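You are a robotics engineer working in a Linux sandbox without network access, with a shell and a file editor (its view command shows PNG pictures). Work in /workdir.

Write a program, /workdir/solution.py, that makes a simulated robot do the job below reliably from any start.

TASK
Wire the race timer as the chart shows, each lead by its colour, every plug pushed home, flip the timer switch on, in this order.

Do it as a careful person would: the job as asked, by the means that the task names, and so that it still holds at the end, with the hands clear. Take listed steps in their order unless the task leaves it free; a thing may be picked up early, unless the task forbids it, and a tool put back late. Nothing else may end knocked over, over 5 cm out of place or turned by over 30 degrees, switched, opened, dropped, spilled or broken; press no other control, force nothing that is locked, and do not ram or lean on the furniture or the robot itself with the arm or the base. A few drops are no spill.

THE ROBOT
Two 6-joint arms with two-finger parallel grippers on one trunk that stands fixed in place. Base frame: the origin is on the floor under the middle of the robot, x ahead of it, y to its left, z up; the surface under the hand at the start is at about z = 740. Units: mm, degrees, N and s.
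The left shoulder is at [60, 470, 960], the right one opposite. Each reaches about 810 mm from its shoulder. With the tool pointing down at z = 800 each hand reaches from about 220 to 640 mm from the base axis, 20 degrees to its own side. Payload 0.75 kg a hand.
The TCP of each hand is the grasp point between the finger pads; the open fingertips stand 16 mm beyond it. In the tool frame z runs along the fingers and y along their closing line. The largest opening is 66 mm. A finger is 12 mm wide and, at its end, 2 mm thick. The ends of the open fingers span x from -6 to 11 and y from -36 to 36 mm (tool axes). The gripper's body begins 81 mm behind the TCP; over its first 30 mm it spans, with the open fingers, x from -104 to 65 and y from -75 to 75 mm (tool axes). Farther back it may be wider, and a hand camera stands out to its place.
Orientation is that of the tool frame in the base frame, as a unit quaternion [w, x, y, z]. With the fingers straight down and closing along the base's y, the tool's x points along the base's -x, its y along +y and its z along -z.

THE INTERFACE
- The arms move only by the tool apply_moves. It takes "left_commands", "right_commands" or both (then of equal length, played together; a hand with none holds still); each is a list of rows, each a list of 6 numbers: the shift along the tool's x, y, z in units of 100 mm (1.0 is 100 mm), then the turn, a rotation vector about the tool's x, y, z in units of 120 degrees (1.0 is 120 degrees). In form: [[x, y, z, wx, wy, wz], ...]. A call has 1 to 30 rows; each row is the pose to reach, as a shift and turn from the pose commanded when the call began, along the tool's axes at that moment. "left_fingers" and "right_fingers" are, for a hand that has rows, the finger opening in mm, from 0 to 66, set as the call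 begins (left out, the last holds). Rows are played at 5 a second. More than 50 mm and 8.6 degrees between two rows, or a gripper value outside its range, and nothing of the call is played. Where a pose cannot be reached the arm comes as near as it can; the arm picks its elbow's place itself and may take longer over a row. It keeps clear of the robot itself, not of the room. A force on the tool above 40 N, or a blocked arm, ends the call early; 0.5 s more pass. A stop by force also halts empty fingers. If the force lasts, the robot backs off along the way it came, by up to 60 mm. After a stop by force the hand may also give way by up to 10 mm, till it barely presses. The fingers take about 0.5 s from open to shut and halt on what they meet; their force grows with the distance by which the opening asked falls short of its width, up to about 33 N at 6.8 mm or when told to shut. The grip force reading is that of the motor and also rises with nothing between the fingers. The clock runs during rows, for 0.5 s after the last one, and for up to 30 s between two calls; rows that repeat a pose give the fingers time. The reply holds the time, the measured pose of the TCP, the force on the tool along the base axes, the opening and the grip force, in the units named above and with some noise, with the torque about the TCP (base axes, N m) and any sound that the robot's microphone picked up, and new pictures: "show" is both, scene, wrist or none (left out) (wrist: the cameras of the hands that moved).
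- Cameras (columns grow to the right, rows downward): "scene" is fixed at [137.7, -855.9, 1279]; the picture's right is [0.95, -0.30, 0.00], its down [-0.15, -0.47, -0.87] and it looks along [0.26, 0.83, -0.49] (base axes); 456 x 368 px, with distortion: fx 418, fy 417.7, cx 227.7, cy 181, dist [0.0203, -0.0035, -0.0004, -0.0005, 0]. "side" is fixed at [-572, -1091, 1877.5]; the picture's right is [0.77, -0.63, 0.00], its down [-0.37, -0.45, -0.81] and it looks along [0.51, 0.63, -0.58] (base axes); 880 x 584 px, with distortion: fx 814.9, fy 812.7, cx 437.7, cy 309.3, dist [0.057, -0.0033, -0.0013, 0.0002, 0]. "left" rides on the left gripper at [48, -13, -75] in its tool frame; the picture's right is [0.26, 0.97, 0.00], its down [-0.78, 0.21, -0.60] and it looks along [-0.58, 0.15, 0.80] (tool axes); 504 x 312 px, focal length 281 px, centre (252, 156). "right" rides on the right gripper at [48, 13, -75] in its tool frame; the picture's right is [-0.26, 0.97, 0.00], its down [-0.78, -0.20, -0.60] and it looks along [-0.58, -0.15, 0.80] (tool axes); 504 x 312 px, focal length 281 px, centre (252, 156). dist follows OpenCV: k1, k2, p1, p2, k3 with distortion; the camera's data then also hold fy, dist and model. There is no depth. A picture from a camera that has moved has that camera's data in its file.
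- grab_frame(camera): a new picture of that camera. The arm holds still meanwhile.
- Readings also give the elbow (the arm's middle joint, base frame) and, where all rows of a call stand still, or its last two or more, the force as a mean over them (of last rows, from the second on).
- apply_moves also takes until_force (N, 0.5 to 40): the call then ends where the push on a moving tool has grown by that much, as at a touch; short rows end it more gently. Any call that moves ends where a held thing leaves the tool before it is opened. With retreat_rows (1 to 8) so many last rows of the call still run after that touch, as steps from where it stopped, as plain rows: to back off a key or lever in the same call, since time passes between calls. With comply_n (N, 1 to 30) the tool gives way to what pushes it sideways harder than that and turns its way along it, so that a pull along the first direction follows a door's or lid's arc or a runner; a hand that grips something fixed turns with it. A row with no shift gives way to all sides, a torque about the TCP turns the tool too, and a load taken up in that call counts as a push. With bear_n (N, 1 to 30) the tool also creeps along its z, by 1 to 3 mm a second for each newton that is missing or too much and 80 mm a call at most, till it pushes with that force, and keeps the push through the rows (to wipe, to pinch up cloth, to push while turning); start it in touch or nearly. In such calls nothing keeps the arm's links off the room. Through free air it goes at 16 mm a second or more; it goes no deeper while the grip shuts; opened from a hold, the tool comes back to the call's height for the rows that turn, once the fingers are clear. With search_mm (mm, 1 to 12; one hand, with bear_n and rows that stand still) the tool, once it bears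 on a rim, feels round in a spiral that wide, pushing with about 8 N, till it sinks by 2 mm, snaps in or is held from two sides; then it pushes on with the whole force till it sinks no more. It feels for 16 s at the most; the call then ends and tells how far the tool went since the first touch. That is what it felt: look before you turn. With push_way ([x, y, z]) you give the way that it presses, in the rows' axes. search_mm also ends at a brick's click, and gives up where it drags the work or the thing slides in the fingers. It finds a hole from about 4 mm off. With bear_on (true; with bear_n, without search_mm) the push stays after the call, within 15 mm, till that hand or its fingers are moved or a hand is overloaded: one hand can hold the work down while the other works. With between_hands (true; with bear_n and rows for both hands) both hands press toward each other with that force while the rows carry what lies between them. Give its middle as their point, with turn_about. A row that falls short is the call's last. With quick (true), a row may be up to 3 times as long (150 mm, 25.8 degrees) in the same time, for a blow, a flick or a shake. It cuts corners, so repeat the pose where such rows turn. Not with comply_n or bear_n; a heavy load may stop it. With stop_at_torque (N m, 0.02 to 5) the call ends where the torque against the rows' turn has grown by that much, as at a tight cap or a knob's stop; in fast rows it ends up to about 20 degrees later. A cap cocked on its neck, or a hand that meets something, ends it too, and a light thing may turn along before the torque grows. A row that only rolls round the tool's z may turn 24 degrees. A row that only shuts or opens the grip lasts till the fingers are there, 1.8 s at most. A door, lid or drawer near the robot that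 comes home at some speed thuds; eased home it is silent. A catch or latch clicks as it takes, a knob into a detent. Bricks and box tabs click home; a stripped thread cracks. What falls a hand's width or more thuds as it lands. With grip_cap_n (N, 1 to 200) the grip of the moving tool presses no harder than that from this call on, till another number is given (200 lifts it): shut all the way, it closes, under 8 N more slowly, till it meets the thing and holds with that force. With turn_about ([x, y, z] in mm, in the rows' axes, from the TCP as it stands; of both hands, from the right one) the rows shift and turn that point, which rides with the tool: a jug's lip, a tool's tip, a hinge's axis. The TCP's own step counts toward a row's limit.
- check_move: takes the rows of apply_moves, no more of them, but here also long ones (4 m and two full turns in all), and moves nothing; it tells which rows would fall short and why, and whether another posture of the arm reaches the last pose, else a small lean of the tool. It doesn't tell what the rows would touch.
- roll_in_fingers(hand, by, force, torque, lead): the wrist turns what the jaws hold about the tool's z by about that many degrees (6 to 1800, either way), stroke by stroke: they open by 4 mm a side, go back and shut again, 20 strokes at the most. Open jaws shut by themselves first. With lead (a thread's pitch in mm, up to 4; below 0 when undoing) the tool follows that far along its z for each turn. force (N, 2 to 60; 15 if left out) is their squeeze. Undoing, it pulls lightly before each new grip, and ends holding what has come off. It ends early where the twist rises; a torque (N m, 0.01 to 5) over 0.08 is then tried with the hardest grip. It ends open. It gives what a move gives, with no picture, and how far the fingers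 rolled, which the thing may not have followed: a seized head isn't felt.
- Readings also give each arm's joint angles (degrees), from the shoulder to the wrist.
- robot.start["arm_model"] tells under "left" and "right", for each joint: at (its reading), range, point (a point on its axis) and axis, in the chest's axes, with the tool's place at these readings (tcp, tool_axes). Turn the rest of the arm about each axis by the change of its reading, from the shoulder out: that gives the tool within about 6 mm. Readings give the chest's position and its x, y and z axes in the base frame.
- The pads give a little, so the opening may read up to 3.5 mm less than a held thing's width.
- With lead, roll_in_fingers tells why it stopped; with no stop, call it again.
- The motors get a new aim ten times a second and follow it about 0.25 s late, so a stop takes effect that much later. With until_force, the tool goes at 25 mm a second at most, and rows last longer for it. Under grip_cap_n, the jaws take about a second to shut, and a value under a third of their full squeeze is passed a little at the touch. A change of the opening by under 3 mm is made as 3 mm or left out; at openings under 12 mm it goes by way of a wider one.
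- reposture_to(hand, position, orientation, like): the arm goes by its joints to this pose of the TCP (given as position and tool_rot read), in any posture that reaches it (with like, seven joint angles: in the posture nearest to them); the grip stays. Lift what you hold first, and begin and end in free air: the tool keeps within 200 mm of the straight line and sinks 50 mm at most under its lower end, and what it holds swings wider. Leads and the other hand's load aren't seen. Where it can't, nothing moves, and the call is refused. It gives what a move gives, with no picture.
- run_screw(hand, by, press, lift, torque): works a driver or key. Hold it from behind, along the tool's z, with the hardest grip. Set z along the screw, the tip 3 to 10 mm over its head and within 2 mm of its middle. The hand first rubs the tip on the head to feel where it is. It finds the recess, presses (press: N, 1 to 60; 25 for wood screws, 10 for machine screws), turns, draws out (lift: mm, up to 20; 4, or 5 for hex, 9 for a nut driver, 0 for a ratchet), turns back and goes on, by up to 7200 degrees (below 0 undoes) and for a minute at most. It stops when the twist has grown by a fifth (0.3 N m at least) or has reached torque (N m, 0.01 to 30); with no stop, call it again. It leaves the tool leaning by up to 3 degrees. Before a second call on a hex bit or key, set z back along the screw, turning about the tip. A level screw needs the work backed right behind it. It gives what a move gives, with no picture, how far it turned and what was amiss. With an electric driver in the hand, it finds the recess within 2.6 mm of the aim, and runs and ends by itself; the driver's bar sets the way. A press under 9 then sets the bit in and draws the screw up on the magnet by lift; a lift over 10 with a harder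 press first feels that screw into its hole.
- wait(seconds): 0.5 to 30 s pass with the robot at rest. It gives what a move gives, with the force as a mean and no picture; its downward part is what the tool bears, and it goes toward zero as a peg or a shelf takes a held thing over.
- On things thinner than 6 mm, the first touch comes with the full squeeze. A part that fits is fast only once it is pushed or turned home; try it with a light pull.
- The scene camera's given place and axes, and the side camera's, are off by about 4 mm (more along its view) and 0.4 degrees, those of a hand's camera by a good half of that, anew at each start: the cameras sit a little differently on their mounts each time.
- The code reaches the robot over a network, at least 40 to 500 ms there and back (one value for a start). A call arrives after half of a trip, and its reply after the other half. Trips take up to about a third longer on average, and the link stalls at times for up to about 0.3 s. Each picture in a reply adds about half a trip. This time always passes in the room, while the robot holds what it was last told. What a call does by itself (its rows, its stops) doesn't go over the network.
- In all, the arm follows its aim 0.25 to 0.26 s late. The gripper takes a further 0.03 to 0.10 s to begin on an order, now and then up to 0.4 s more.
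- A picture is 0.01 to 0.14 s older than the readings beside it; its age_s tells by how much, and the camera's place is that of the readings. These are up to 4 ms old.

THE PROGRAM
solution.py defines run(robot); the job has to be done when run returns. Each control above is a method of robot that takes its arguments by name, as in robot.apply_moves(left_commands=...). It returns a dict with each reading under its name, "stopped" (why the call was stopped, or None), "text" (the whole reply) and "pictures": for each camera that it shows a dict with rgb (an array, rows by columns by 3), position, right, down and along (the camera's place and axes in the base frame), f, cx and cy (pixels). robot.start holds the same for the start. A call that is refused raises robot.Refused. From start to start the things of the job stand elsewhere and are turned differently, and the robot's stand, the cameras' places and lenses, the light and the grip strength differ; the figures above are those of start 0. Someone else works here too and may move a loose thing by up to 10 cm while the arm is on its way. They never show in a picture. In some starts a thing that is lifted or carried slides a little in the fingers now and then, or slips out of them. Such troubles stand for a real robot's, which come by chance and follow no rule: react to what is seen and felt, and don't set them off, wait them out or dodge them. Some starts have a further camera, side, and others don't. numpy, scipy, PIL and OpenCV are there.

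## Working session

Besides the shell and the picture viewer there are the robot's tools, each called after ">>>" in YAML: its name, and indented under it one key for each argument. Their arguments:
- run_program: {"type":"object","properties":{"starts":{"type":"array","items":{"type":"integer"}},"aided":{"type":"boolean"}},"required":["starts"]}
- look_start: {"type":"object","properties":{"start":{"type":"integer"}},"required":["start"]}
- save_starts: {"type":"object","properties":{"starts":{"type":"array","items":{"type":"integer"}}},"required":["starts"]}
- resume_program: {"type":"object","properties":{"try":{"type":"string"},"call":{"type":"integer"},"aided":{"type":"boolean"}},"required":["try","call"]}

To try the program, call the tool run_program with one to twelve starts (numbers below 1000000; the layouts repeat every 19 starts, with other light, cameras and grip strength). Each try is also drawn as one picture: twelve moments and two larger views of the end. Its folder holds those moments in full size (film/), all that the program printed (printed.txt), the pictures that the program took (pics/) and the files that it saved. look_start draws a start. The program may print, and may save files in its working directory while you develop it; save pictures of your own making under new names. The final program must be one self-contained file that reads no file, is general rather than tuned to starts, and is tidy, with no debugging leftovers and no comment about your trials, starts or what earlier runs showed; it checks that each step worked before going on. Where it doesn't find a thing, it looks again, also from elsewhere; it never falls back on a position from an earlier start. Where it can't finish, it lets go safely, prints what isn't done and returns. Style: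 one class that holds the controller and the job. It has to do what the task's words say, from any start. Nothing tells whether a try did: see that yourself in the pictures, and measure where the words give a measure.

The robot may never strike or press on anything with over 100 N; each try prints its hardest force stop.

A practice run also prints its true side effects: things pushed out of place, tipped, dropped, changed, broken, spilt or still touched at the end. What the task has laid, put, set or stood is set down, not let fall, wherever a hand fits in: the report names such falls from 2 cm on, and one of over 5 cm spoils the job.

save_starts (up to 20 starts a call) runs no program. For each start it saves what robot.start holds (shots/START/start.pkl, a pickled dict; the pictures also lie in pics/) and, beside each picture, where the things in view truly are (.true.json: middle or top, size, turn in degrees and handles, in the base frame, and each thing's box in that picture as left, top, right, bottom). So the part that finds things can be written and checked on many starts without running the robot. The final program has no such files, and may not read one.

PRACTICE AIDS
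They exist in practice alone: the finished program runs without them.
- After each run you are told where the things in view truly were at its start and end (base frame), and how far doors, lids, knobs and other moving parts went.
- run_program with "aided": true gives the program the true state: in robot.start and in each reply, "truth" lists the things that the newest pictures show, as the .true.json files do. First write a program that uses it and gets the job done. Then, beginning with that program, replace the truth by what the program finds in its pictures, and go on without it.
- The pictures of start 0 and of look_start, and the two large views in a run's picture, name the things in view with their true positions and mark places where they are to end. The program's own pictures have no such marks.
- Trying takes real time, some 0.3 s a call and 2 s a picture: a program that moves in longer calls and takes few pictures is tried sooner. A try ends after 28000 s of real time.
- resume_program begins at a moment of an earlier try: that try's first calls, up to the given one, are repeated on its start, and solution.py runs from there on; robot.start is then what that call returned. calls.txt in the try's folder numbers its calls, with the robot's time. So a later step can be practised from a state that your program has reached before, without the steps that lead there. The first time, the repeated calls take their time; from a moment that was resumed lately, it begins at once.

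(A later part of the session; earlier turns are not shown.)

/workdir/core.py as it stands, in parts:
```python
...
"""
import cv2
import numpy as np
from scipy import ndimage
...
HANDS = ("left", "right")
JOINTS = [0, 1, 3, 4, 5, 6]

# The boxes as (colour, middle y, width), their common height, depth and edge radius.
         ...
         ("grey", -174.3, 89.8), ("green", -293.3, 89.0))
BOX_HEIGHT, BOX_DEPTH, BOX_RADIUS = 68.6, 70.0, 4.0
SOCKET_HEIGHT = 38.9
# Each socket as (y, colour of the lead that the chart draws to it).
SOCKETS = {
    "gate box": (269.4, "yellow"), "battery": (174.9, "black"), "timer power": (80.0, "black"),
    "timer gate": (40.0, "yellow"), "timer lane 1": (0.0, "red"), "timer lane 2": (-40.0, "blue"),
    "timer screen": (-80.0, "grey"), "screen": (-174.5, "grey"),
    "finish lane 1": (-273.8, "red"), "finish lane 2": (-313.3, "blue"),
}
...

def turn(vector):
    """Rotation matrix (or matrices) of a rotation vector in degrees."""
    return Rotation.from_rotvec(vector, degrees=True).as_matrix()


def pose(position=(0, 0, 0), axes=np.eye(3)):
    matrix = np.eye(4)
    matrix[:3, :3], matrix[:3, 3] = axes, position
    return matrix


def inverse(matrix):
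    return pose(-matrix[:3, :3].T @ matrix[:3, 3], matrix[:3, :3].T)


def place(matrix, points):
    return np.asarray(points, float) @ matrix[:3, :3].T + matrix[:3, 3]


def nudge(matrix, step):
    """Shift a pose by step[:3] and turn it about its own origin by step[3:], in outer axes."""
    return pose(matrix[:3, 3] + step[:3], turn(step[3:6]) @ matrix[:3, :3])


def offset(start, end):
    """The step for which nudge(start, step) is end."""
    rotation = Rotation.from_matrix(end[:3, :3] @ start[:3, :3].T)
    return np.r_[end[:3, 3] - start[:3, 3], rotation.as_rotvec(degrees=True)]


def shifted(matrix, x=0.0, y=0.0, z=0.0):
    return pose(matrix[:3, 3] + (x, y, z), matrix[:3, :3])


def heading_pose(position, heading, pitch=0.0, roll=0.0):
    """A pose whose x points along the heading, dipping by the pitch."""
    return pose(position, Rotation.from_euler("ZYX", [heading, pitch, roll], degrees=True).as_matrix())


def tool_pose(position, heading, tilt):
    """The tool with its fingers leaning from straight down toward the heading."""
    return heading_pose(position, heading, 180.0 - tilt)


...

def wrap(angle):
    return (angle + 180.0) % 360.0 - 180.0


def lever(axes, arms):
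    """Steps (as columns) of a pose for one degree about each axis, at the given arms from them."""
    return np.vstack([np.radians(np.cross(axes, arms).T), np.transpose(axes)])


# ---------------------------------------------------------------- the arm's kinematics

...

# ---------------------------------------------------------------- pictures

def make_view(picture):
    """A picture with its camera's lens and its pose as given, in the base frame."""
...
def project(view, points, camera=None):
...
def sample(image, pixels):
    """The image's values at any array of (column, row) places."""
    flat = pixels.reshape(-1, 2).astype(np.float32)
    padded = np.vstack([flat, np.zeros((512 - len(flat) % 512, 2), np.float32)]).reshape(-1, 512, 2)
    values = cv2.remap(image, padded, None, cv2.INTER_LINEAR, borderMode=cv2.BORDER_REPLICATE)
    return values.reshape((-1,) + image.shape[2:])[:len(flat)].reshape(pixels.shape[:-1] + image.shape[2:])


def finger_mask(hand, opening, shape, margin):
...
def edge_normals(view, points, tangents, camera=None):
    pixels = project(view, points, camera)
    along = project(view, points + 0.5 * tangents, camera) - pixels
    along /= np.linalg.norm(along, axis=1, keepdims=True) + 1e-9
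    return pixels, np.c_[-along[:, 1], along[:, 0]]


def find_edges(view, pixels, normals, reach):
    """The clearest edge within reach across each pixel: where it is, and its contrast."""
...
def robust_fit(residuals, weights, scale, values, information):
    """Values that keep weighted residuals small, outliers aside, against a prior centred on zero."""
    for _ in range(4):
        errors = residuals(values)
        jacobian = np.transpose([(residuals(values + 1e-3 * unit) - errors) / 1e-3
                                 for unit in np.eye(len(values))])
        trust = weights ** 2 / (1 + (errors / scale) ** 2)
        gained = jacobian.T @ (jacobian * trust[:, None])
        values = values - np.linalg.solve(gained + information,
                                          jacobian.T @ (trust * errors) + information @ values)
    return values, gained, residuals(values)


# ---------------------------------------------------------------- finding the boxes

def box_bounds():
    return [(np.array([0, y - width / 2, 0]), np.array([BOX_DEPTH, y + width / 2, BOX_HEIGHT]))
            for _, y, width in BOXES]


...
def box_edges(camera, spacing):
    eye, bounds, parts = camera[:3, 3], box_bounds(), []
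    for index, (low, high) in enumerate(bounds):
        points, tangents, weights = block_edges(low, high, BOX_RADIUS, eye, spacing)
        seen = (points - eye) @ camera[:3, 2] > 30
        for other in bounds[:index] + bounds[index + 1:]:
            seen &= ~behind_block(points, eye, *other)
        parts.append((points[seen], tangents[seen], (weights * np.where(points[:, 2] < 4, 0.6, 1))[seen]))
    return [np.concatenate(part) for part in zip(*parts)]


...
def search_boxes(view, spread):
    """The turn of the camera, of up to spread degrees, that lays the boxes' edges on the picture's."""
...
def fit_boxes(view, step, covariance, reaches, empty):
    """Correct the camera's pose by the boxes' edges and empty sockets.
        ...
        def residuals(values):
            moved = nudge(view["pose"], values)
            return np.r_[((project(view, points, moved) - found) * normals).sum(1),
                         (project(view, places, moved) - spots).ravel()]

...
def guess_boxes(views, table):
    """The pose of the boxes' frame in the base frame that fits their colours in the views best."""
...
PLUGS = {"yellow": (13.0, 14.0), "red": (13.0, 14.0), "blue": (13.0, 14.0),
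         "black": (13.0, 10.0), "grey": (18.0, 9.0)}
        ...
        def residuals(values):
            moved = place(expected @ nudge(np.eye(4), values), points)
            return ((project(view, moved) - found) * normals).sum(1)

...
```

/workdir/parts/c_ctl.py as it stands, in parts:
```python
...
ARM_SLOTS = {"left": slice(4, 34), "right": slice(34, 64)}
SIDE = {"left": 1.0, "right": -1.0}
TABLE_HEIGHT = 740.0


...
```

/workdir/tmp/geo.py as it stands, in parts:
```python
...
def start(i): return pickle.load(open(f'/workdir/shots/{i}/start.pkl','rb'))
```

View /workdir/tmp/z.png

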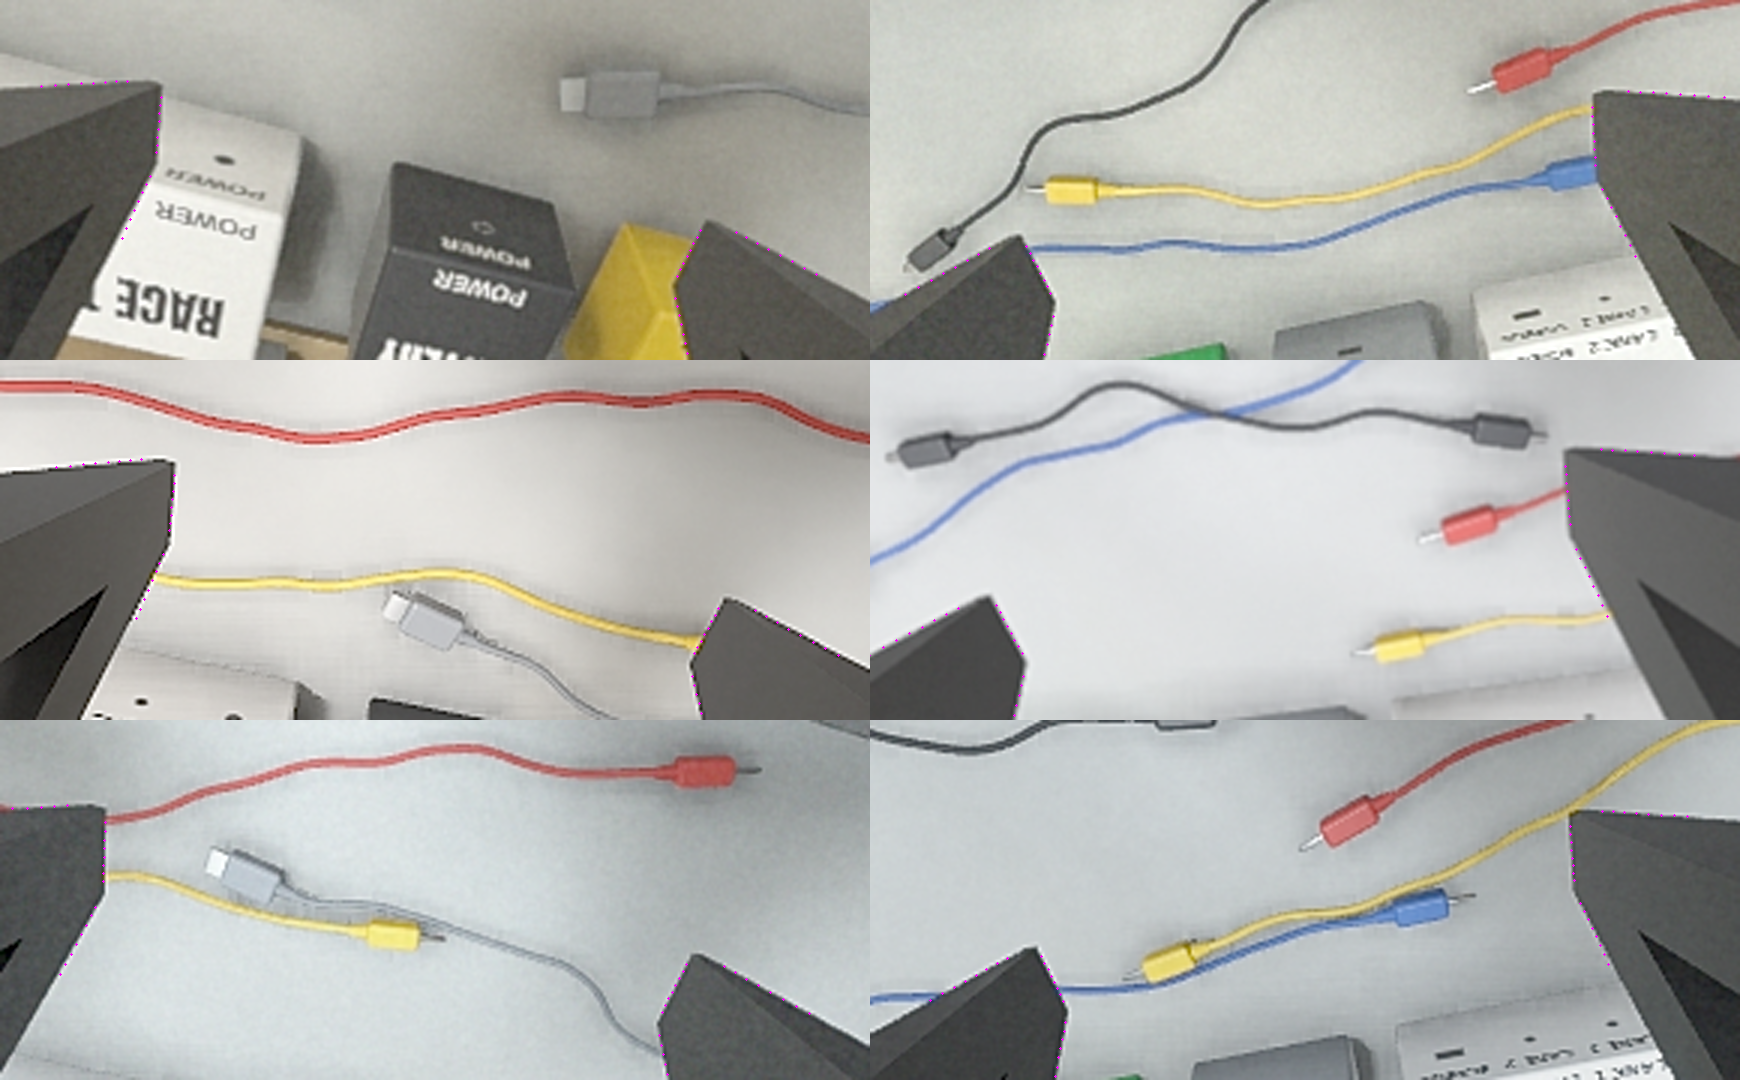

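```bash
cd /workdir; mkdir -p old; cp -r parts old/parts1; cp core.py old/core1.py; python - <<'E'
s=open('parts/a_geo.py').read()
head,rest=s.split("# ---------------------------------------------------------------- the arm's kinematics")
_,pics=rest.split("# ---------------------------------------------------------------- pictures")
head=head.replace('JOINTS = [0, 1, 3, 4, 5, 6]\n','SIDE = {"left": 1.0, "right": -1.0}\nTABLE_HEIGHT = 740.0\n')
head=head.replace("BOX_HEIGHT, BOX_DEPTH, BOX_RADIUS = 68.6, 70.0, 4.0\nSOCKET_HEIGHT = 38.9","BOX_FOOT, BOX_HEIGHT, BOX_DEPTH, BOX_RADIUS = 1.1, 69.7, 70.0, 4.0\nSOCKET_HEIGHT = 40.0")
head=head.replace('''def turn(vector):''','''def turn(vector):''').replace('''def heading_pose(position, heading, pitch=0.0, roll=0.0):
    """A pose whose x points along the heading, dipping by the pitch."""
    return pose(position, Rotation.from_euler("ZYX", [heading, pitch, roll], degrees=True).as_matrix())
''','''def about(axis, angle):
    """Rotation matrix about x, y or z (0, 1 or 2)."""
    first, second = (axis + 1) % 3, (axis + 2) % 3
    matrix = np.eye(3)
    matrix[first, first] = matrix[second, second] = math.cos(math.radians(angle))
    matrix[second, first] = math.sin(math.radians(angle))
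    matrix[first, second] = -matrix[second, first]
    return matrix


def heading_pose(position, heading, pitch=0.0, roll=0.0):
    """A pose whose x points along the heading, dipping by the pitch."""
    return pose(position, about(2, heading) @ about(1, pitch) @ about(0, roll))
''').replace("import cv2\n","import math\n\nimport cv2\n").replace('''def wrap(angle):''','''def unit(vector):
    return np.asarray(vector, float) / max(np.linalg.norm(vector), 1e-9)


def wrap(angle):''')
kin='''# ---------------------------------------------------------------- the arm and the hand

# The joints here are: swivel, lean of the upper arm, bend of the elbow, and the wrist's roll, bend and roll.
UPPER_ARM, FOREARM, WRIST_TO_TOOL = 305.9, 300.0, 200.0
JOINT_RANGES = np.array([(-120, 120), (-60, 81), (8, 160), (-120, 120), (8, 126), (-175, 175)], float)
# In N m a degree.
JOINT_STIFFNESS = np.array([1.25, 4.6, 4.0, 1.1, 1.8, 0.5])
# The rear and front corner of a fingertip in the tool's x, and its place in the tool's z.
TIP_REAR, TIP_FRONT, TIP_DEPTH = 8.2, -1.5, 16.0
# What the hand must keep clear of, as (low, high): the boxes, the switch, the track and the chart.
OBSTACLES = np.array([((0, -340, -50), (70, 301, 70)), ((40, -72, 0), (56, -38, 84)),
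                      ((66, -430, -50), (170, 380, 132)), ((170, -330, -50), (400, 330, 450))], float)
# The robot's own base plate, in the base frame.
BASE_PLATE = np.array([((-400, -700, 600), (186, 700, 834))], float)


def forward(shoulder, angles):
    """The tool's pose in the base frame, and a point on and the axis of each joint."""
    swivel = about(2, angles[0])
    upper = swivel @ about(1, angles[1])
    fore = upper @ about(1, angles[2])
    rolled = fore @ about(2, angles[3])
    axes = rolled @ about(1, angles[4]) @ about(2, angles[5])
    elbow = shoulder + UPPER_ARM * upper[:, 2]
    wrist = elbow + FOREARM * fore[:, 2]
    return (pose(wrist + WRIST_TO_TOOL * axes[:, 2], axes),
            np.array([shoulder, shoulder, elbow, wrist, wrist, wrist]),
            np.array([swivel[:, 2], upper[:, 1], fore[:, 1], fore[:, 2], rolled[:, 1], axes[:, 2]]))


def backward(shoulder, tool):
    """The joint angles for a tool pose in the base frame; out of reach, the arm is stretched toward it."""
    x, y, z = tool[:3, 3] - WRIST_TO_TOOL * tool[:3, 2] - shoulder
    cosine = (x * x + y * y + z * z - UPPER_ARM ** 2 - FOREARM ** 2) / (2 * UPPER_ARM * FOREARM)
    bend = math.acos(max(-1.0, min(1.0, cosine)))
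    lean = math.atan2(math.hypot(x, y), z) - math.atan2(FOREARM * math.sin(bend),
                                                        UPPER_ARM + FOREARM * math.cos(bend))
    arm = np.degrees([math.atan2(y, x), lean, bend])
    wrist = (about(2, arm[0]) @ about(1, arm[1] + arm[2])).T @ tool[:3, :3]
    return np.r_[arm, np.degrees([math.atan2(wrist[1, 2], wrist[0, 2]),
                                  math.atan2(math.hypot(wrist[0, 2], wrist[1, 2]), wrist[2, 2]),
                                  math.atan2(wrist[2, 1], -wrist[2, 0])])]


def joint_room(angles):
    """How far the joints stay from the ends of their ranges; the upper arm's degrees count double."""
    room = np.minimum(angles - JOINT_RANGES[:, 0], JOINT_RANGES[:, 1] - angles)
    return (room * (1, 2, 1, 1, 1, 1)).min()


def joint_loads(tool, points, axes):
    """Rough torque of the arm's own weight on each joint, in N m."""
    middles = np.array([(points[1] + points[2]) / 2, (points[2] + points[4]) / 2, place(tool, (3, 0, -120))])
    weights = np.array([8.0, 8.0, 9.0]) * (np.arange(6)[:, None] <= (1, 2, 5))
    moments = weights @ middles - weights.sum(1, keepdims=True) * points
    return (moments[:, 0] * axes[:, 1] - moments[:, 1] * axes[:, 0]) / 1000.0


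def hand_points(opening):
    """Points on the hand's surface, in the tool frame."""
    sections = ((TIP_DEPTH, TIP_FRONT, TIP_REAR, 2), (0, -4.5, 11, 9), (-25, -9, 16, 14),
                (-50, -14, 20, 18), (-81, -20, 20, 25))
    points = [(x, opening / 2 + thickness, z) for z, *ends, thickness in sections for x in ends]
    points += [(x, y, -81) for x in (-20, 20) for y in (0, 55, 75)]
    points += [(65, 0, -75), (65, 28, -75), (45, 28, -70), (-104, 0, -81), (-104, 35, -81), (-60, 35, -81)]
    return np.vstack([points, np.multiply(points, (1, -1, 1))])


def distance_to(blocks, points):
    """The least distance from any point to any block; below zero inside one."""
    gaps = np.maximum(blocks[:, None, 0] - points, points - blocks[:, None, 1])
    return (np.linalg.norm(np.maximum(gaps, 0), axis=2) + np.minimum(gaps.max(2), 0)).min()


'''
open('parts/a_geo.py','w').write(head+kin.rstrip()+'\n')
pics=pics.replace('''    return [(np.array([0, y - width / 2, 0]), np.array([BOX_DEPTH, y + width / 2, BOX_HEIGHT]))''','''    return [(np.array([0, y - width / 2, BOX_FOOT]), np.array([BOX_DEPTH, y + width / 2, BOX_HEIGHT]))''').replace("points[:, 2] < 4, 0.6","points[:, 2] < 5, 0.6")
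pics=pics.replace('''np.transpose([(residuals(values + 1e-3 * unit) - errors) / 1e-3
                                 for unit in np.eye(len(values))])''','''np.transpose([(residuals(values + change) - errors) / 1e-3
                                 for change in 1e-3 * np.eye(len(values))])''')
pics=pics.replace('''# ---------------------------------------------------------------- finding the boxes
''','''def fit_mount(view):
    """How far a hand's camera sits from its given place, by the open fingertips; the view is in tool axes."""
    corners = np.array([(11.2, 42.2, 0), (TIP_REAR, 35, 15.7), (TIP_REAR, 33, 15.7),
                        (TIP_FRONT, 33, 15.7), (-4.5, 33, 0)])
    lines = [corners[[first, first + 1]] * (1, side, 1) for side in (-1, 1) for first in (0, 2, 3)]
    points = np.vstack([np.linspace(*line, 12)[2:-2] for line in lines])
    tangents = np.repeat([unit(line[1] - line[0]) for line in lines], 8, axis=0)
    normals = edge_normals(view, points, tangents)[1]
    shifts = np.reshape(np.meshgrid(*[np.arange(-9.0, 9.1)] * 3), (3, -1)).T
    pixels = project(view, points - shifts[:, None])
    grey = cv2.GaussianBlur(view["even"].mean(2), (0, 0), 1.0)
    contrast = np.abs(sample(grey, pixels + 1.5 * normals) - sample(grey, pixels - 1.5 * normals))
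    shift = shifts[np.minimum(contrast, 30).mean(1).argmax()]
    for reach in (4, 2, 2):
        found, contrast = find_edges(view, project(view, points - shift), normals, reach)
        shift = robust_fit(lambda values: ((project(view, points - values) - found) * normals).sum(1),
                           np.minimum(1, contrast / 10), 0.3 * reach, shift, np.eye(3) / 9)[0]
    return shift


# ---------------------------------------------------------------- finding the boxes
''')
open('parts/b_see.py','w').write("\n\n# ---------------------------------------------------------------- pictures"+pics)
E
git mv 2>/dev/null; mv parts/b_plug.py parts/c_plug.py; rm parts/c_ctl.py
cat > parts/d_ctl.py <<'E'


# ---------------------------------------------------------------- the controller and the job

# What is unknown about an arm, with its spread: joint offsets, sag under load, play,
# a fixed offset at the tool, and a remainder that holds only near the present posture.
ARM_SPREADS = np.r_[[1.0, 1.0, 1.0, 2.5, 2.5, 3.0], [0.0, 0.1, 0.25, 1.0, 1.0, 0.0],
                    [0.0, 0.2, 0.2, 0.4, 0.4, 0.0], [2.0, 2.0, 2.0, 0.5, 0.5, 0.5],
                    [1.5, 1.5, 1.5, 0.3, 0.3, 0.3]]
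BASE_SPREADS = np.array([25.0, 25.0, 3.0, 3.0])
ARM_SLOTS = {"left": slice(4, 34), "right": slice(34, 64)}
# The shares of a run-up's length that are still to go, row by row.
RUN_UP = (1, 1, 0.8, 0.6, 0.45, 0.3, 0.2, 0.1, 0.04, 0, 0)
UP, INWARD = np.array([0.0, 0.0, 1.0]), np.array([1.0, 0.0, 0.0])


class Setback(Exception):
    """A step did not work out."""


class RaceTimerJob:
    """Keeps track of where the hands truly are, moves them, and does the job."""

    def __init__(self, robot):
        self.robot = robot
        self.reply = robot.start
        self.shoulders = {hand: np.add(robot.start["arm_model"][hand]["point"][1], self.reply["chest position"])
                          for hand in HANDS}
        self.base = np.eye(4)
        self.errors = np.zeros(64)
        self.covariance = np.diag(np.r_[BASE_SPREADS, ARM_SPREADS, ARM_SPREADS] ** 2) + 1e-8 * np.eye(64)
        self.given_mounts = {hand: inverse(self.reading(hand)) @ make_view(self.reply["pictures"][hand])["pose"]
                             for hand in HANDS}
        self.mounts = dict(self.given_mounts)
        self.aims = {hand: self.reading(hand) for hand in HANDS}
        self.lags = {hand: np.zeros(6) for hand in HANDS}
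        self.filled = set()
        self.loose = {colour: [] for colour in PLUGS}
        self.held = None

    # ------------------------------------------------------------ where the hands are

    def reading(self, hand):
        w, x, y, z = self.reply[hand + "_tool_rot"]
        return pose(self.reply[hand + "_position"], Rotation.from_quat([x, y, z, w]).as_matrix())

    def angles(self, hand, reading=None):
        return backward(self.shoulders[hand], self.reading(hand) if reading is None else reading)

    def opening(self, hand):
        return self.reply[hand + "_gripper_width"]

    def base_pose(self):
        return heading_pose(self.errors[:3], self.errors[3]) @ self.base

    def true_tool(self, hand, reading):
        """Where the tool truly is for a reading, and how that depends on the estimated errors."""
        offsets, sag, play, at_tool, remainder = self.errors[ARM_SLOTS[hand]].reshape(5, 6)
        angles = self.angles(hand, reading)
        loads = joint_loads(*forward(self.shoulders[hand], angles))
        leaning = np.tanh(loads / 0.03)
        bent, points, axes = forward(self.shoulders[hand], angles + offsets + sag * loads + play * leaning)
        base = self.base_pose()
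        tool = nudge(base @ bent @ nudge(np.eye(4), at_tool), remainder)
        joints = lever(axes @ base[:3, :3].T, tool[:3, 3] - place(base, points))
        jacobian = np.zeros((6, 64))
        jacobian[:3, :3] = np.eye(3)
        jacobian[:, 3:4] = lever([UP], [tool[:3, 3] - self.errors[:3]])
        jacobian[:, ARM_SLOTS[hand]] = np.hstack([joints, joints * loads, joints * leaning,
                                                  np.kron(np.eye(2), tool[:3, :3]), np.eye(6)])
        return tool, jacobian

    def tool(self, hand):
        return self.true_tool(hand, self.reading(hand))[0]

    def rough_angles(self, hand, target):
        """About the joint readings at which the tool truly is at target."""
        offsets, sag, play = self.errors[ARM_SLOTS[hand]].reshape(5, 6)[:3]
        angles = self.angles(hand, inverse(self.base_pose()) @ target)
        loads = joint_loads(*forward(self.shoulders[hand], angles))
        return angles - offsets - sag * loads - play * np.tanh(loads / 0.03)

    def solve(self, hand, target):
        """The reading at which the tool truly is at target."""
        goal = target
        for _ in range(3):
            reading = forward(self.shoulders[hand], self.rough_angles(hand, goal))[0]
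            miss = offset(self.true_tool(hand, reading)[0], target)
            goal = nudge(goal, miss)
        return reading

    def learn(self, jacobian, step, information):
        """Take in a measured step from the expected pose, with the information it carries."""
        spread = self.covariance @ jacobian.T
        gain = spread @ np.linalg.solve(information @ jacobian @ spread + np.eye(len(step)), information)
        self.errors = self.errors + gain @ step
        self.covariance = self.covariance - gain @ spread.T
        self.covariance = (self.covariance + self.covariance.T) / 2

    def take(self, hand, reply):
        """Make a reply the present state; what was learnt of a posture fades as the arm leaves it."""
        before = self.angles(hand)
        self.reply = reply
        kept = np.exp(-(0.3 + np.linalg.norm(self.angles(hand) - before)) / 150.0)
        slots = np.arange(ARM_SLOTS[hand].stop - 6, ARM_SLOTS[hand].stop)
        self.errors[slots] *= kept
        self.covariance[slots] *= kept
        self.covariance[:, slots] *= kept
        self.covariance[slots, slots] += (1 - kept ** 2) * ARM_SPREADS[-6:] ** 2

    # ------------------------------------------------------------ looking

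    def view(self, hand):
        """A picture from a hand at rest, posed where that hand is believed to be."""
        view = make_view(self.robot.grab_frame(camera=hand)["pictures"][hand])
        view["hand"], view["reading"] = hand, view["pose"] @ inverse(self.given_mounts[hand])
        view["hidden"] = finger_mask(hand, self.opening(hand), view["hidden"].shape, 10)
        self.pose_view(view)
        return view

    def pose_view(self, view):
        """Set a view's pose by the present estimate; gives its dependence on the errors."""
        tool, jacobian = self.true_tool(view["hand"], view["reading"])
        view["tool"], view["pose"] = tool, tool @ self.mounts[view["hand"]]
        jacobian[:3] += np.radians(np.cross(jacobian[3:].T, view["pose"][:3, 3] - tool[:3, 3]).T)
        return jacobian

    def take_bearings(self, view, step=None):
        """Correct the estimate by the boxes in a view. Gives the sockets seen, or None if nothing fits."""
        jacobian = self.pose_view(view)
        noise = np.diag([0.15, 0.15, 0.15, 0.05, 0.05, 0.05]) ** 2
        covariance = jacobian @ self.covariance @ jacobian.T + noise
        reaches = (3, 2, 2) if step is None else (7, 5, 3, 2, 2)
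        empty = [name for name in SOCKETS if name not in self.filled]
        step, gained, fitting, sought, holes = fit_boxes(
            view, np.zeros(6) if step is None else step, covariance, reaches, empty)
        view["fit"] = (step, fitting, sought, holes)
        if (fitting < 25 or fitting < 0.45 * sought) and not holes:
            return None
        gained = gained + 1e-6 * np.eye(6)
        measured = step + np.linalg.solve(gained, np.linalg.solve(covariance, step))
        self.learn(jacobian, measured, np.linalg.inv(np.linalg.inv(gained) + noise))
        self.pose_view(view)
        return holes

    # ------------------------------------------------------------ moving

    def play(self, hand, aims, fingers=None):
        """Play aims (commanded poses in the base frame) as rows. Gives whether all were played."""
        rows = [self.aims[hand]]
        for aim in aims:
            step = offset(rows[-1], aim)
            count = 1 + int(max(np.linalg.norm(step[:3]) / 45.0, np.linalg.norm(step[3:]) / 8.0))
            rows += [nudge(rows[-1], step * (index + 1) / count) for index in range(count)]
        for first in range(1, len(rows), 30):
            steps = [offset(np.eye(4), inverse(self.aims[hand]) @ row) for row in rows[first:first + 30]]
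            order = {hand + "_commands": (np.array(steps) / (100, 100, 100, 120, 120, 120)).tolist()}
            if fingers is not None:
                order[hand + "_fingers"] = float(fingers)
            self.take(hand, self.robot.apply_moves(**order))
            self.aims[hand] = self.reading(hand) if self.reply["stopped"] else rows[first:first + 30][-1]
            if self.reply["stopped"]:
                return False
        return True

    def line(self, hand, start, end, pace):
        """Aims that take the tool along a straight line while the wrist's joints turn evenly."""
        first, last = self.angles(hand, start), self.angles(hand, end)
        count = 1 + int(max(np.linalg.norm(end[:3, 3] - start[:3, 3]) / pace, np.abs(last - first).max() / 7.0))
        aims = []
        for share in np.arange(1, count) / count:
            axes = forward(self.shoulders[hand], first + share * (last - first))[0][:3, :3]
            angles = self.angles(hand, pose(start[:3, 3] + share * (end[:3, 3] - start[:3, 3]), axes))
            angles[1:3] = np.clip(angles[1:3], JOINT_RANGES[1:3, 0] + 2, JOINT_RANGES[1:3, 1] - 2)
            aims.append(forward(self.shoulders[hand], angles)[0])
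        return aims + [end]

    def clearance(self, tool, opening):
        points = place(tool, hand_points(opening))
        return min(distance_to(OBSTACLES, points), distance_to(BASE_PLATE, place(inverse(self.base_pose()), points)))

    def travel(self, hand, stops, height, pace=35.0, fingers=None):
        """Take the tool through true poses, between them at no less than a height and clear of the boxes."""
        opening = max(self.opening(hand), fingers or 0)
        stops = [self.tool(hand)] + list(stops)
        room = min(12.0, min(self.clearance(stop, opening) for stop in stops) - 1.0)
        for level in height + np.arange(0, 200, 20):
            raised = [shifted(stop, z=max(0, level - stop[2, 3])) for stop in stops]
            aims = [self.aims[hand]]
            for stop in raised[bool(stops[0][2, 3] > level - 5):] + stops[-1:] * bool(stops[-1][2, 3] < level):
                aims += self.line(hand, aims[-1], self.solve(hand, stop), pace)
            if all(self.clearance(self.true_tool(hand, aim)[0], opening) > room for aim in aims[2:]):
                break
        if not self.play(hand, aims[1:] + aims[-1:], fingers):
            raise Setback("the %s arm was stopped on its way" % hand)

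    def run_up(self, hand, target, way, length, fingers=None, then=()):
        """Come to a true pose along a given way, so that the joints' friction lags alike each time.

        Gives the aim, and how far the tool stays behind it beyond the lag known so far.
        """
        aim = nudge(self.solve(hand, target), self.lags[hand])
        back = -length * (self.base_pose()[:3, :3].T @ way)
        aims = [shifted(aim, *(back * share)) for share in RUN_UP]
        if not self.play(hand, self.line(hand, self.aims[hand], aims[0], 20.0) + aims, fingers):
            raise Setback("the %s arm was stopped near its goal" % hand)
        return aim, offset(self.reading(hand), aim) - self.lags[hand]

    def loaded(self, hand, aim, point, force):
        """The aim at which the soft joints leave the tool where it is while a point of it pushes with a force."""
        angles = self.angles(hand, aim)
        tool, points, axes = forward(self.shoulders[hand], angles)
        torques = np.cross(axes, place(tool, point) - points) @ (self.base_pose()[:3, :3].T @ force) / 1000.0
        return forward(self.shoulders[hand], angles + torques / JOINT_STIFFNESS)[0]

    def rest_pose(self, hand):
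        return self.base_pose() @ tool_pose((290, 400 * SIDE[hand], TABLE_HEIGHT + 230), 0, 10)

    def park(self, hand):
        if np.linalg.norm(offset(self.tool(hand), self.rest_pose(hand))[:3]) > 40:
            self.travel(hand, [self.rest_pose(hand)], 130)

    def calibrate(self):
        """Find the boxes, the cameras' true mounts, and how far each arm is from its readings."""
        views = {name: make_view(picture) for name, picture in self.reply["pictures"].items()}
        for hand in HANDS:
            views[hand].update(hidden=finger_mask(hand, 66, views[hand]["hidden"].shape, 8), worth=0.4)
        self.base = inverse(guess_boxes(list(views.values()), TABLE_HEIGHT)[0])
        for hand in HANDS:
            self.park(hand)
            pictures = [self.reply_view for self.reply_view in ()]
        for hand in HANDS:
            side = SIDE[hand]
            tips = self.view(hand)
            tips.update(pose=self.given_mounts[hand], hidden=tips["hidden"] & False,
                        even=np.maximum(tips["even"], views[hand]["even"]))
            self.mounts[hand] = shifted(self.given_mounts[hand], *fit_mount(tips))
            for index, (x, y, z, heading, tilt) in enumerate((
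                    (-130, 40, 150, -10, 20), (-110, 230, 130, 0, 30),
                    (-110, 100, 130, -50, 20), (-130, 180, 140, 35, 20))):
                self.travel(hand, [tool_pose((x, side * y, z), side * heading, tilt)], 120)
                view = self.view(hand)
                self.take_bearings(view, search_boxes(view, 9 if index < 1 else 4))
            self.park(hand)
E
sed -i '/self.reply_view/d' parts/d_ctl.py
```

```text
(no output)
```

```bash
cd /workdir; ls; cat build.sh; wc -l parts/*; cat parts/a_geo.py
```

```text
__pycache__
build.sh
core.py
old
parts
pics
runs
shots
solution.py
start0
tmp
#!/bin/bash
cd /workdir; cat parts/[a-z]_*.py > core.py
  189 parts/a_geo.py
  301 parts/b_see.py
   55 parts/c_plug.py
  243 parts/d_ctl.py
  788 total
"""Wire the race timer as its chart shows, then switch it on.

Everything is planned in the frame of the row of boxes: the origin lies on the table, in the
plane of the sockets; x points into the sockets, y to the robot's left and z up.
Lengths are in mm and angles in degrees. A pose is a 4 x 4 matrix.
"""
import math

import cv2
import numpy as np
from scipy import ndimage
from scipy.spatial.transform import Rotation

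HANDS = ("left", "right")
SIDE = {"left": 1.0, "right": -1.0}
TABLE_HEIGHT = 740.0

# The boxes as (colour, middle y, width), their common height, depth and edge radius.
BOXES = (("yellow", 269.3, 60.0), ("black", 174.9, 70.0), ("white", 0.0, 210.0),
         ("grey", -174.3, 89.8), ("green", -293.3, 89.0))
BOX_FOOT, BOX_HEIGHT, BOX_DEPTH, BOX_RADIUS = 1.1, 69.7, 70.0, 4.0
SOCKET_HEIGHT = 40.0
# Each socket as (y, colour of the lead that the chart draws to it).
SOCKETS = {
    "gate box": (269.4, "yellow"), "battery": (174.9, "black"), "timer power": (80.0, "black"),
    "timer gate": (40.0, "yellow"), "timer lane 1": (0.0, "red"), "timer lane 2": (-40.0, "blue"),
    "timer screen": (-80.0, "grey"), "screen": (-174.5, "grey"),
    "finish lane 1": (-273.8, "red"), "finish lane 2": (-313.3, "blue"),
}
# Half width and half height of the hole that takes each lead's plug.
HOLES = {"yellow": (2.0, 2.0), "red": (2.0, 2.0), "blue": (2.0, 2.0),
         "black": (2.9, 2.9), "grey": (7.0, 2.7)}

# Outlines of the two fingers in the left hand's picture, by opening; the right is its mirror.
FINGER_OUTLINES = {
    12: ([(0, 145), (50, 101), (122, 116), (241, 86), (243, 104), (178, 312), (0, 312)],
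         [(276, 96), (268, 118), (277, 312), (504, 312), (504, 200), (417, 181)]),
    30: ([(0, 88), (50, 92), (92, 101), (216, 80), (215, 102), (130, 312), (0, 312)],
         [(300, 102), (290, 125), (310, 312), (504, 312), (504, 200), (470, 194)]),
    66: ([(0, 76), (50, 74), (100, 71), (163, 67), (162, 95), (30, 312), (0, 312)],
         [(346, 113), (334, 135), (375, 312), (504, 312), (504, 192), (470, 175)]),
}


# ---------------------------------------------------------------- poses

def turn(vector):
    """Rotation matrix (or matrices) of a rotation vector in degrees."""
    return Rotation.from_rotvec(vector, degrees=True).as_matrix()


def pose(position=(0, 0, 0), axes=np.eye(3)):
    matrix = np.eye(4)
    matrix[:3, :3], matrix[:3, 3] = axes, position
    return matrix


def inverse(matrix):
    return pose(-matrix[:3, :3].T @ matrix[:3, 3], matrix[:3, :3].T)


def place(matrix, points):
    return np.asarray(points, float) @ matrix[:3, :3].T + matrix[:3, 3]


def nudge(matrix, step):
    """Shift a pose by step[:3] and turn it about its own origin by step[3:], in outer axes."""
    return pose(matrix[:3, 3] + step[:3], turn(step[3:6]) @ matrix[:3, :3])


def offset(start, end):
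    """The step for which nudge(start, step) is end."""
    rotation = Rotation.from_matrix(end[:3, :3] @ start[:3, :3].T)
    return np.r_[end[:3, 3] - start[:3, 3], rotation.as_rotvec(degrees=True)]


def shifted(matrix, x=0.0, y=0.0, z=0.0):
    return pose(matrix[:3, 3] + (x, y, z), matrix[:3, :3])


def about(axis, angle):
    """Rotation matrix about x, y or z (0, 1 or 2)."""
    first, second = (axis + 1) % 3, (axis + 2) % 3
    matrix = np.eye(3)
    matrix[first, first] = matrix[second, second] = math.cos(math.radians(angle))
    matrix[second, first] = math.sin(math.radians(angle))
    matrix[first, second] = -matrix[second, first]
    return matrix


def heading_pose(position, heading, pitch=0.0, roll=0.0):
    """A pose whose x points along the heading, dipping by the pitch."""
    return pose(position, about(2, heading) @ about(1, pitch) @ about(0, roll))


def tool_pose(position, heading, tilt):
    """The tool with its fingers leaning from straight down toward the heading."""
    return heading_pose(position, heading, 180.0 - tilt)


def heading_of(matrix):
    return np.degrees(np.arctan2(matrix[1, 0], matrix[0, 0]))


def unit(vector):
    return np.asarray(vector, float) / max(np.linalg.norm(vector), 1e-9)


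def wrap(angle):
    return (angle + 180.0) % 360.0 - 180.0


def lever(axes, arms):
    """Steps (as columns) of a pose for one degree about each axis, at the given arms from them."""
    return np.vstack([np.radians(np.cross(axes, arms).T), np.transpose(axes)])


# ---------------------------------------------------------------- the arm and the hand

# The joints here are: swivel, lean of the upper arm, bend of the elbow, and the wrist's roll, bend and roll.
UPPER_ARM, FOREARM, WRIST_TO_TOOL = 305.9, 300.0, 200.0
JOINT_RANGES = np.array([(-120, 120), (-60, 81), (8, 160), (-120, 120), (8, 126), (-175, 175)], float)
# In N m a degree.
JOINT_STIFFNESS = np.array([1.25, 4.6, 4.0, 1.1, 1.8, 0.5])
# The rear and front corner of a fingertip in the tool's x, and its place in the tool's z.
TIP_REAR, TIP_FRONT, TIP_DEPTH = 8.2, -1.5, 16.0
# What the hand must keep clear of, as (low, high): the boxes, the switch, the track and the chart.
OBSTACLES = np.array([((0, -340, -50), (70, 301, 70)), ((40, -72, 0), (56, -38, 84)),
                      ((66, -430, -50), (170, 380, 132)), ((170, -330, -50), (400, 330, 450))], float)
# The robot's own base plate, in the base frame.
BASE_PLATE = np.array([((-400, -700, 600), (186, 700, 834))], float)


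def forward(shoulder, angles):
    """The tool's pose in the base frame, and a point on and the axis of each joint."""
    swivel = about(2, angles[0])
    upper = swivel @ about(1, angles[1])
    fore = upper @ about(1, angles[2])
    rolled = fore @ about(2, angles[3])
    axes = rolled @ about(1, angles[4]) @ about(2, angles[5])
    elbow = shoulder + UPPER_ARM * upper[:, 2]
    wrist = elbow + FOREARM * fore[:, 2]
    return (pose(wrist + WRIST_TO_TOOL * axes[:, 2], axes),
            np.array([shoulder, shoulder, elbow, wrist, wrist, wrist]),
            np.array([swivel[:, 2], upper[:, 1], fore[:, 1], fore[:, 2], rolled[:, 1], axes[:, 2]]))


def backward(shoulder, tool):
    """The joint angles for a tool pose in the base frame; out of reach, the arm is stretched toward it."""
    x, y, z = tool[:3, 3] - WRIST_TO_TOOL * tool[:3, 2] - shoulder
    cosine = (x * x + y * y + z * z - UPPER_ARM ** 2 - FOREARM ** 2) / (2 * UPPER_ARM * FOREARM)
    bend = math.acos(max(-1.0, min(1.0, cosine)))
    lean = math.atan2(math.hypot(x, y), z) - math.atan2(FOREARM * math.sin(bend),
                                                        UPPER_ARM + FOREARM * math.cos(bend))
    arm = np.degrees([math.atan2(y, x), lean, bend])
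    wrist = (about(2, arm[0]) @ about(1, arm[1] + arm[2])).T @ tool[:3, :3]
    return np.r_[arm, np.degrees([math.atan2(wrist[1, 2], wrist[0, 2]),
                                  math.atan2(math.hypot(wrist[0, 2], wrist[1, 2]), wrist[2, 2]),
                                  math.atan2(wrist[2, 1], -wrist[2, 0])])]


def joint_room(angles):
    """How far the joints stay from the ends of their ranges; the upper arm's degrees count double."""
    room = np.minimum(angles - JOINT_RANGES[:, 0], JOINT_RANGES[:, 1] - angles)
    return (room * (1, 2, 1, 1, 1, 1)).min()


def joint_loads(tool, points, axes):
    """Rough torque of the arm's own weight on each joint, in N m."""
    middles = np.array([(points[1] + points[2]) / 2, (points[2] + points[4]) / 2, place(tool, (3, 0, -120))])
    weights = np.array([8.0, 8.0, 9.0]) * (np.arange(6)[:, None] <= (1, 2, 5))
    moments = weights @ middles - weights.sum(1, keepdims=True) * points
    return (moments[:, 0] * axes[:, 1] - moments[:, 1] * axes[:, 0]) / 1000.0


def hand_points(opening):
    """Points on the hand's surface, in the tool frame."""
    sections = ((TIP_DEPTH, TIP_FRONT, TIP_REAR, 2), (0, -4.5, 11, 9), (-25, -9, 16, 14),
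                (-50, -14, 20, 18), (-81, -20, 20, 25))
    points = [(x, opening / 2 + thickness, z) for z, *ends, thickness in sections for x in ends]
    points += [(x, y, -81) for x in (-20, 20) for y in (0, 55, 75)]
    points += [(65, 0, -75), (65, 28, -75), (45, 28, -70), (-104, 0, -81), (-104, 35, -81), (-60, 35, -81)]
    return np.vstack([points, np.multiply(points, (1, -1, 1))])


def distance_to(blocks, points):
    """The least distance from any point to any block; below zero inside one."""
    gaps = np.maximum(blocks[:, None, 0] - points, points - blocks[:, None, 1])
    return (np.linalg.norm(np.maximum(gaps, 0), axis=2) + np.minimum(gaps.max(2), 0)).min()
```

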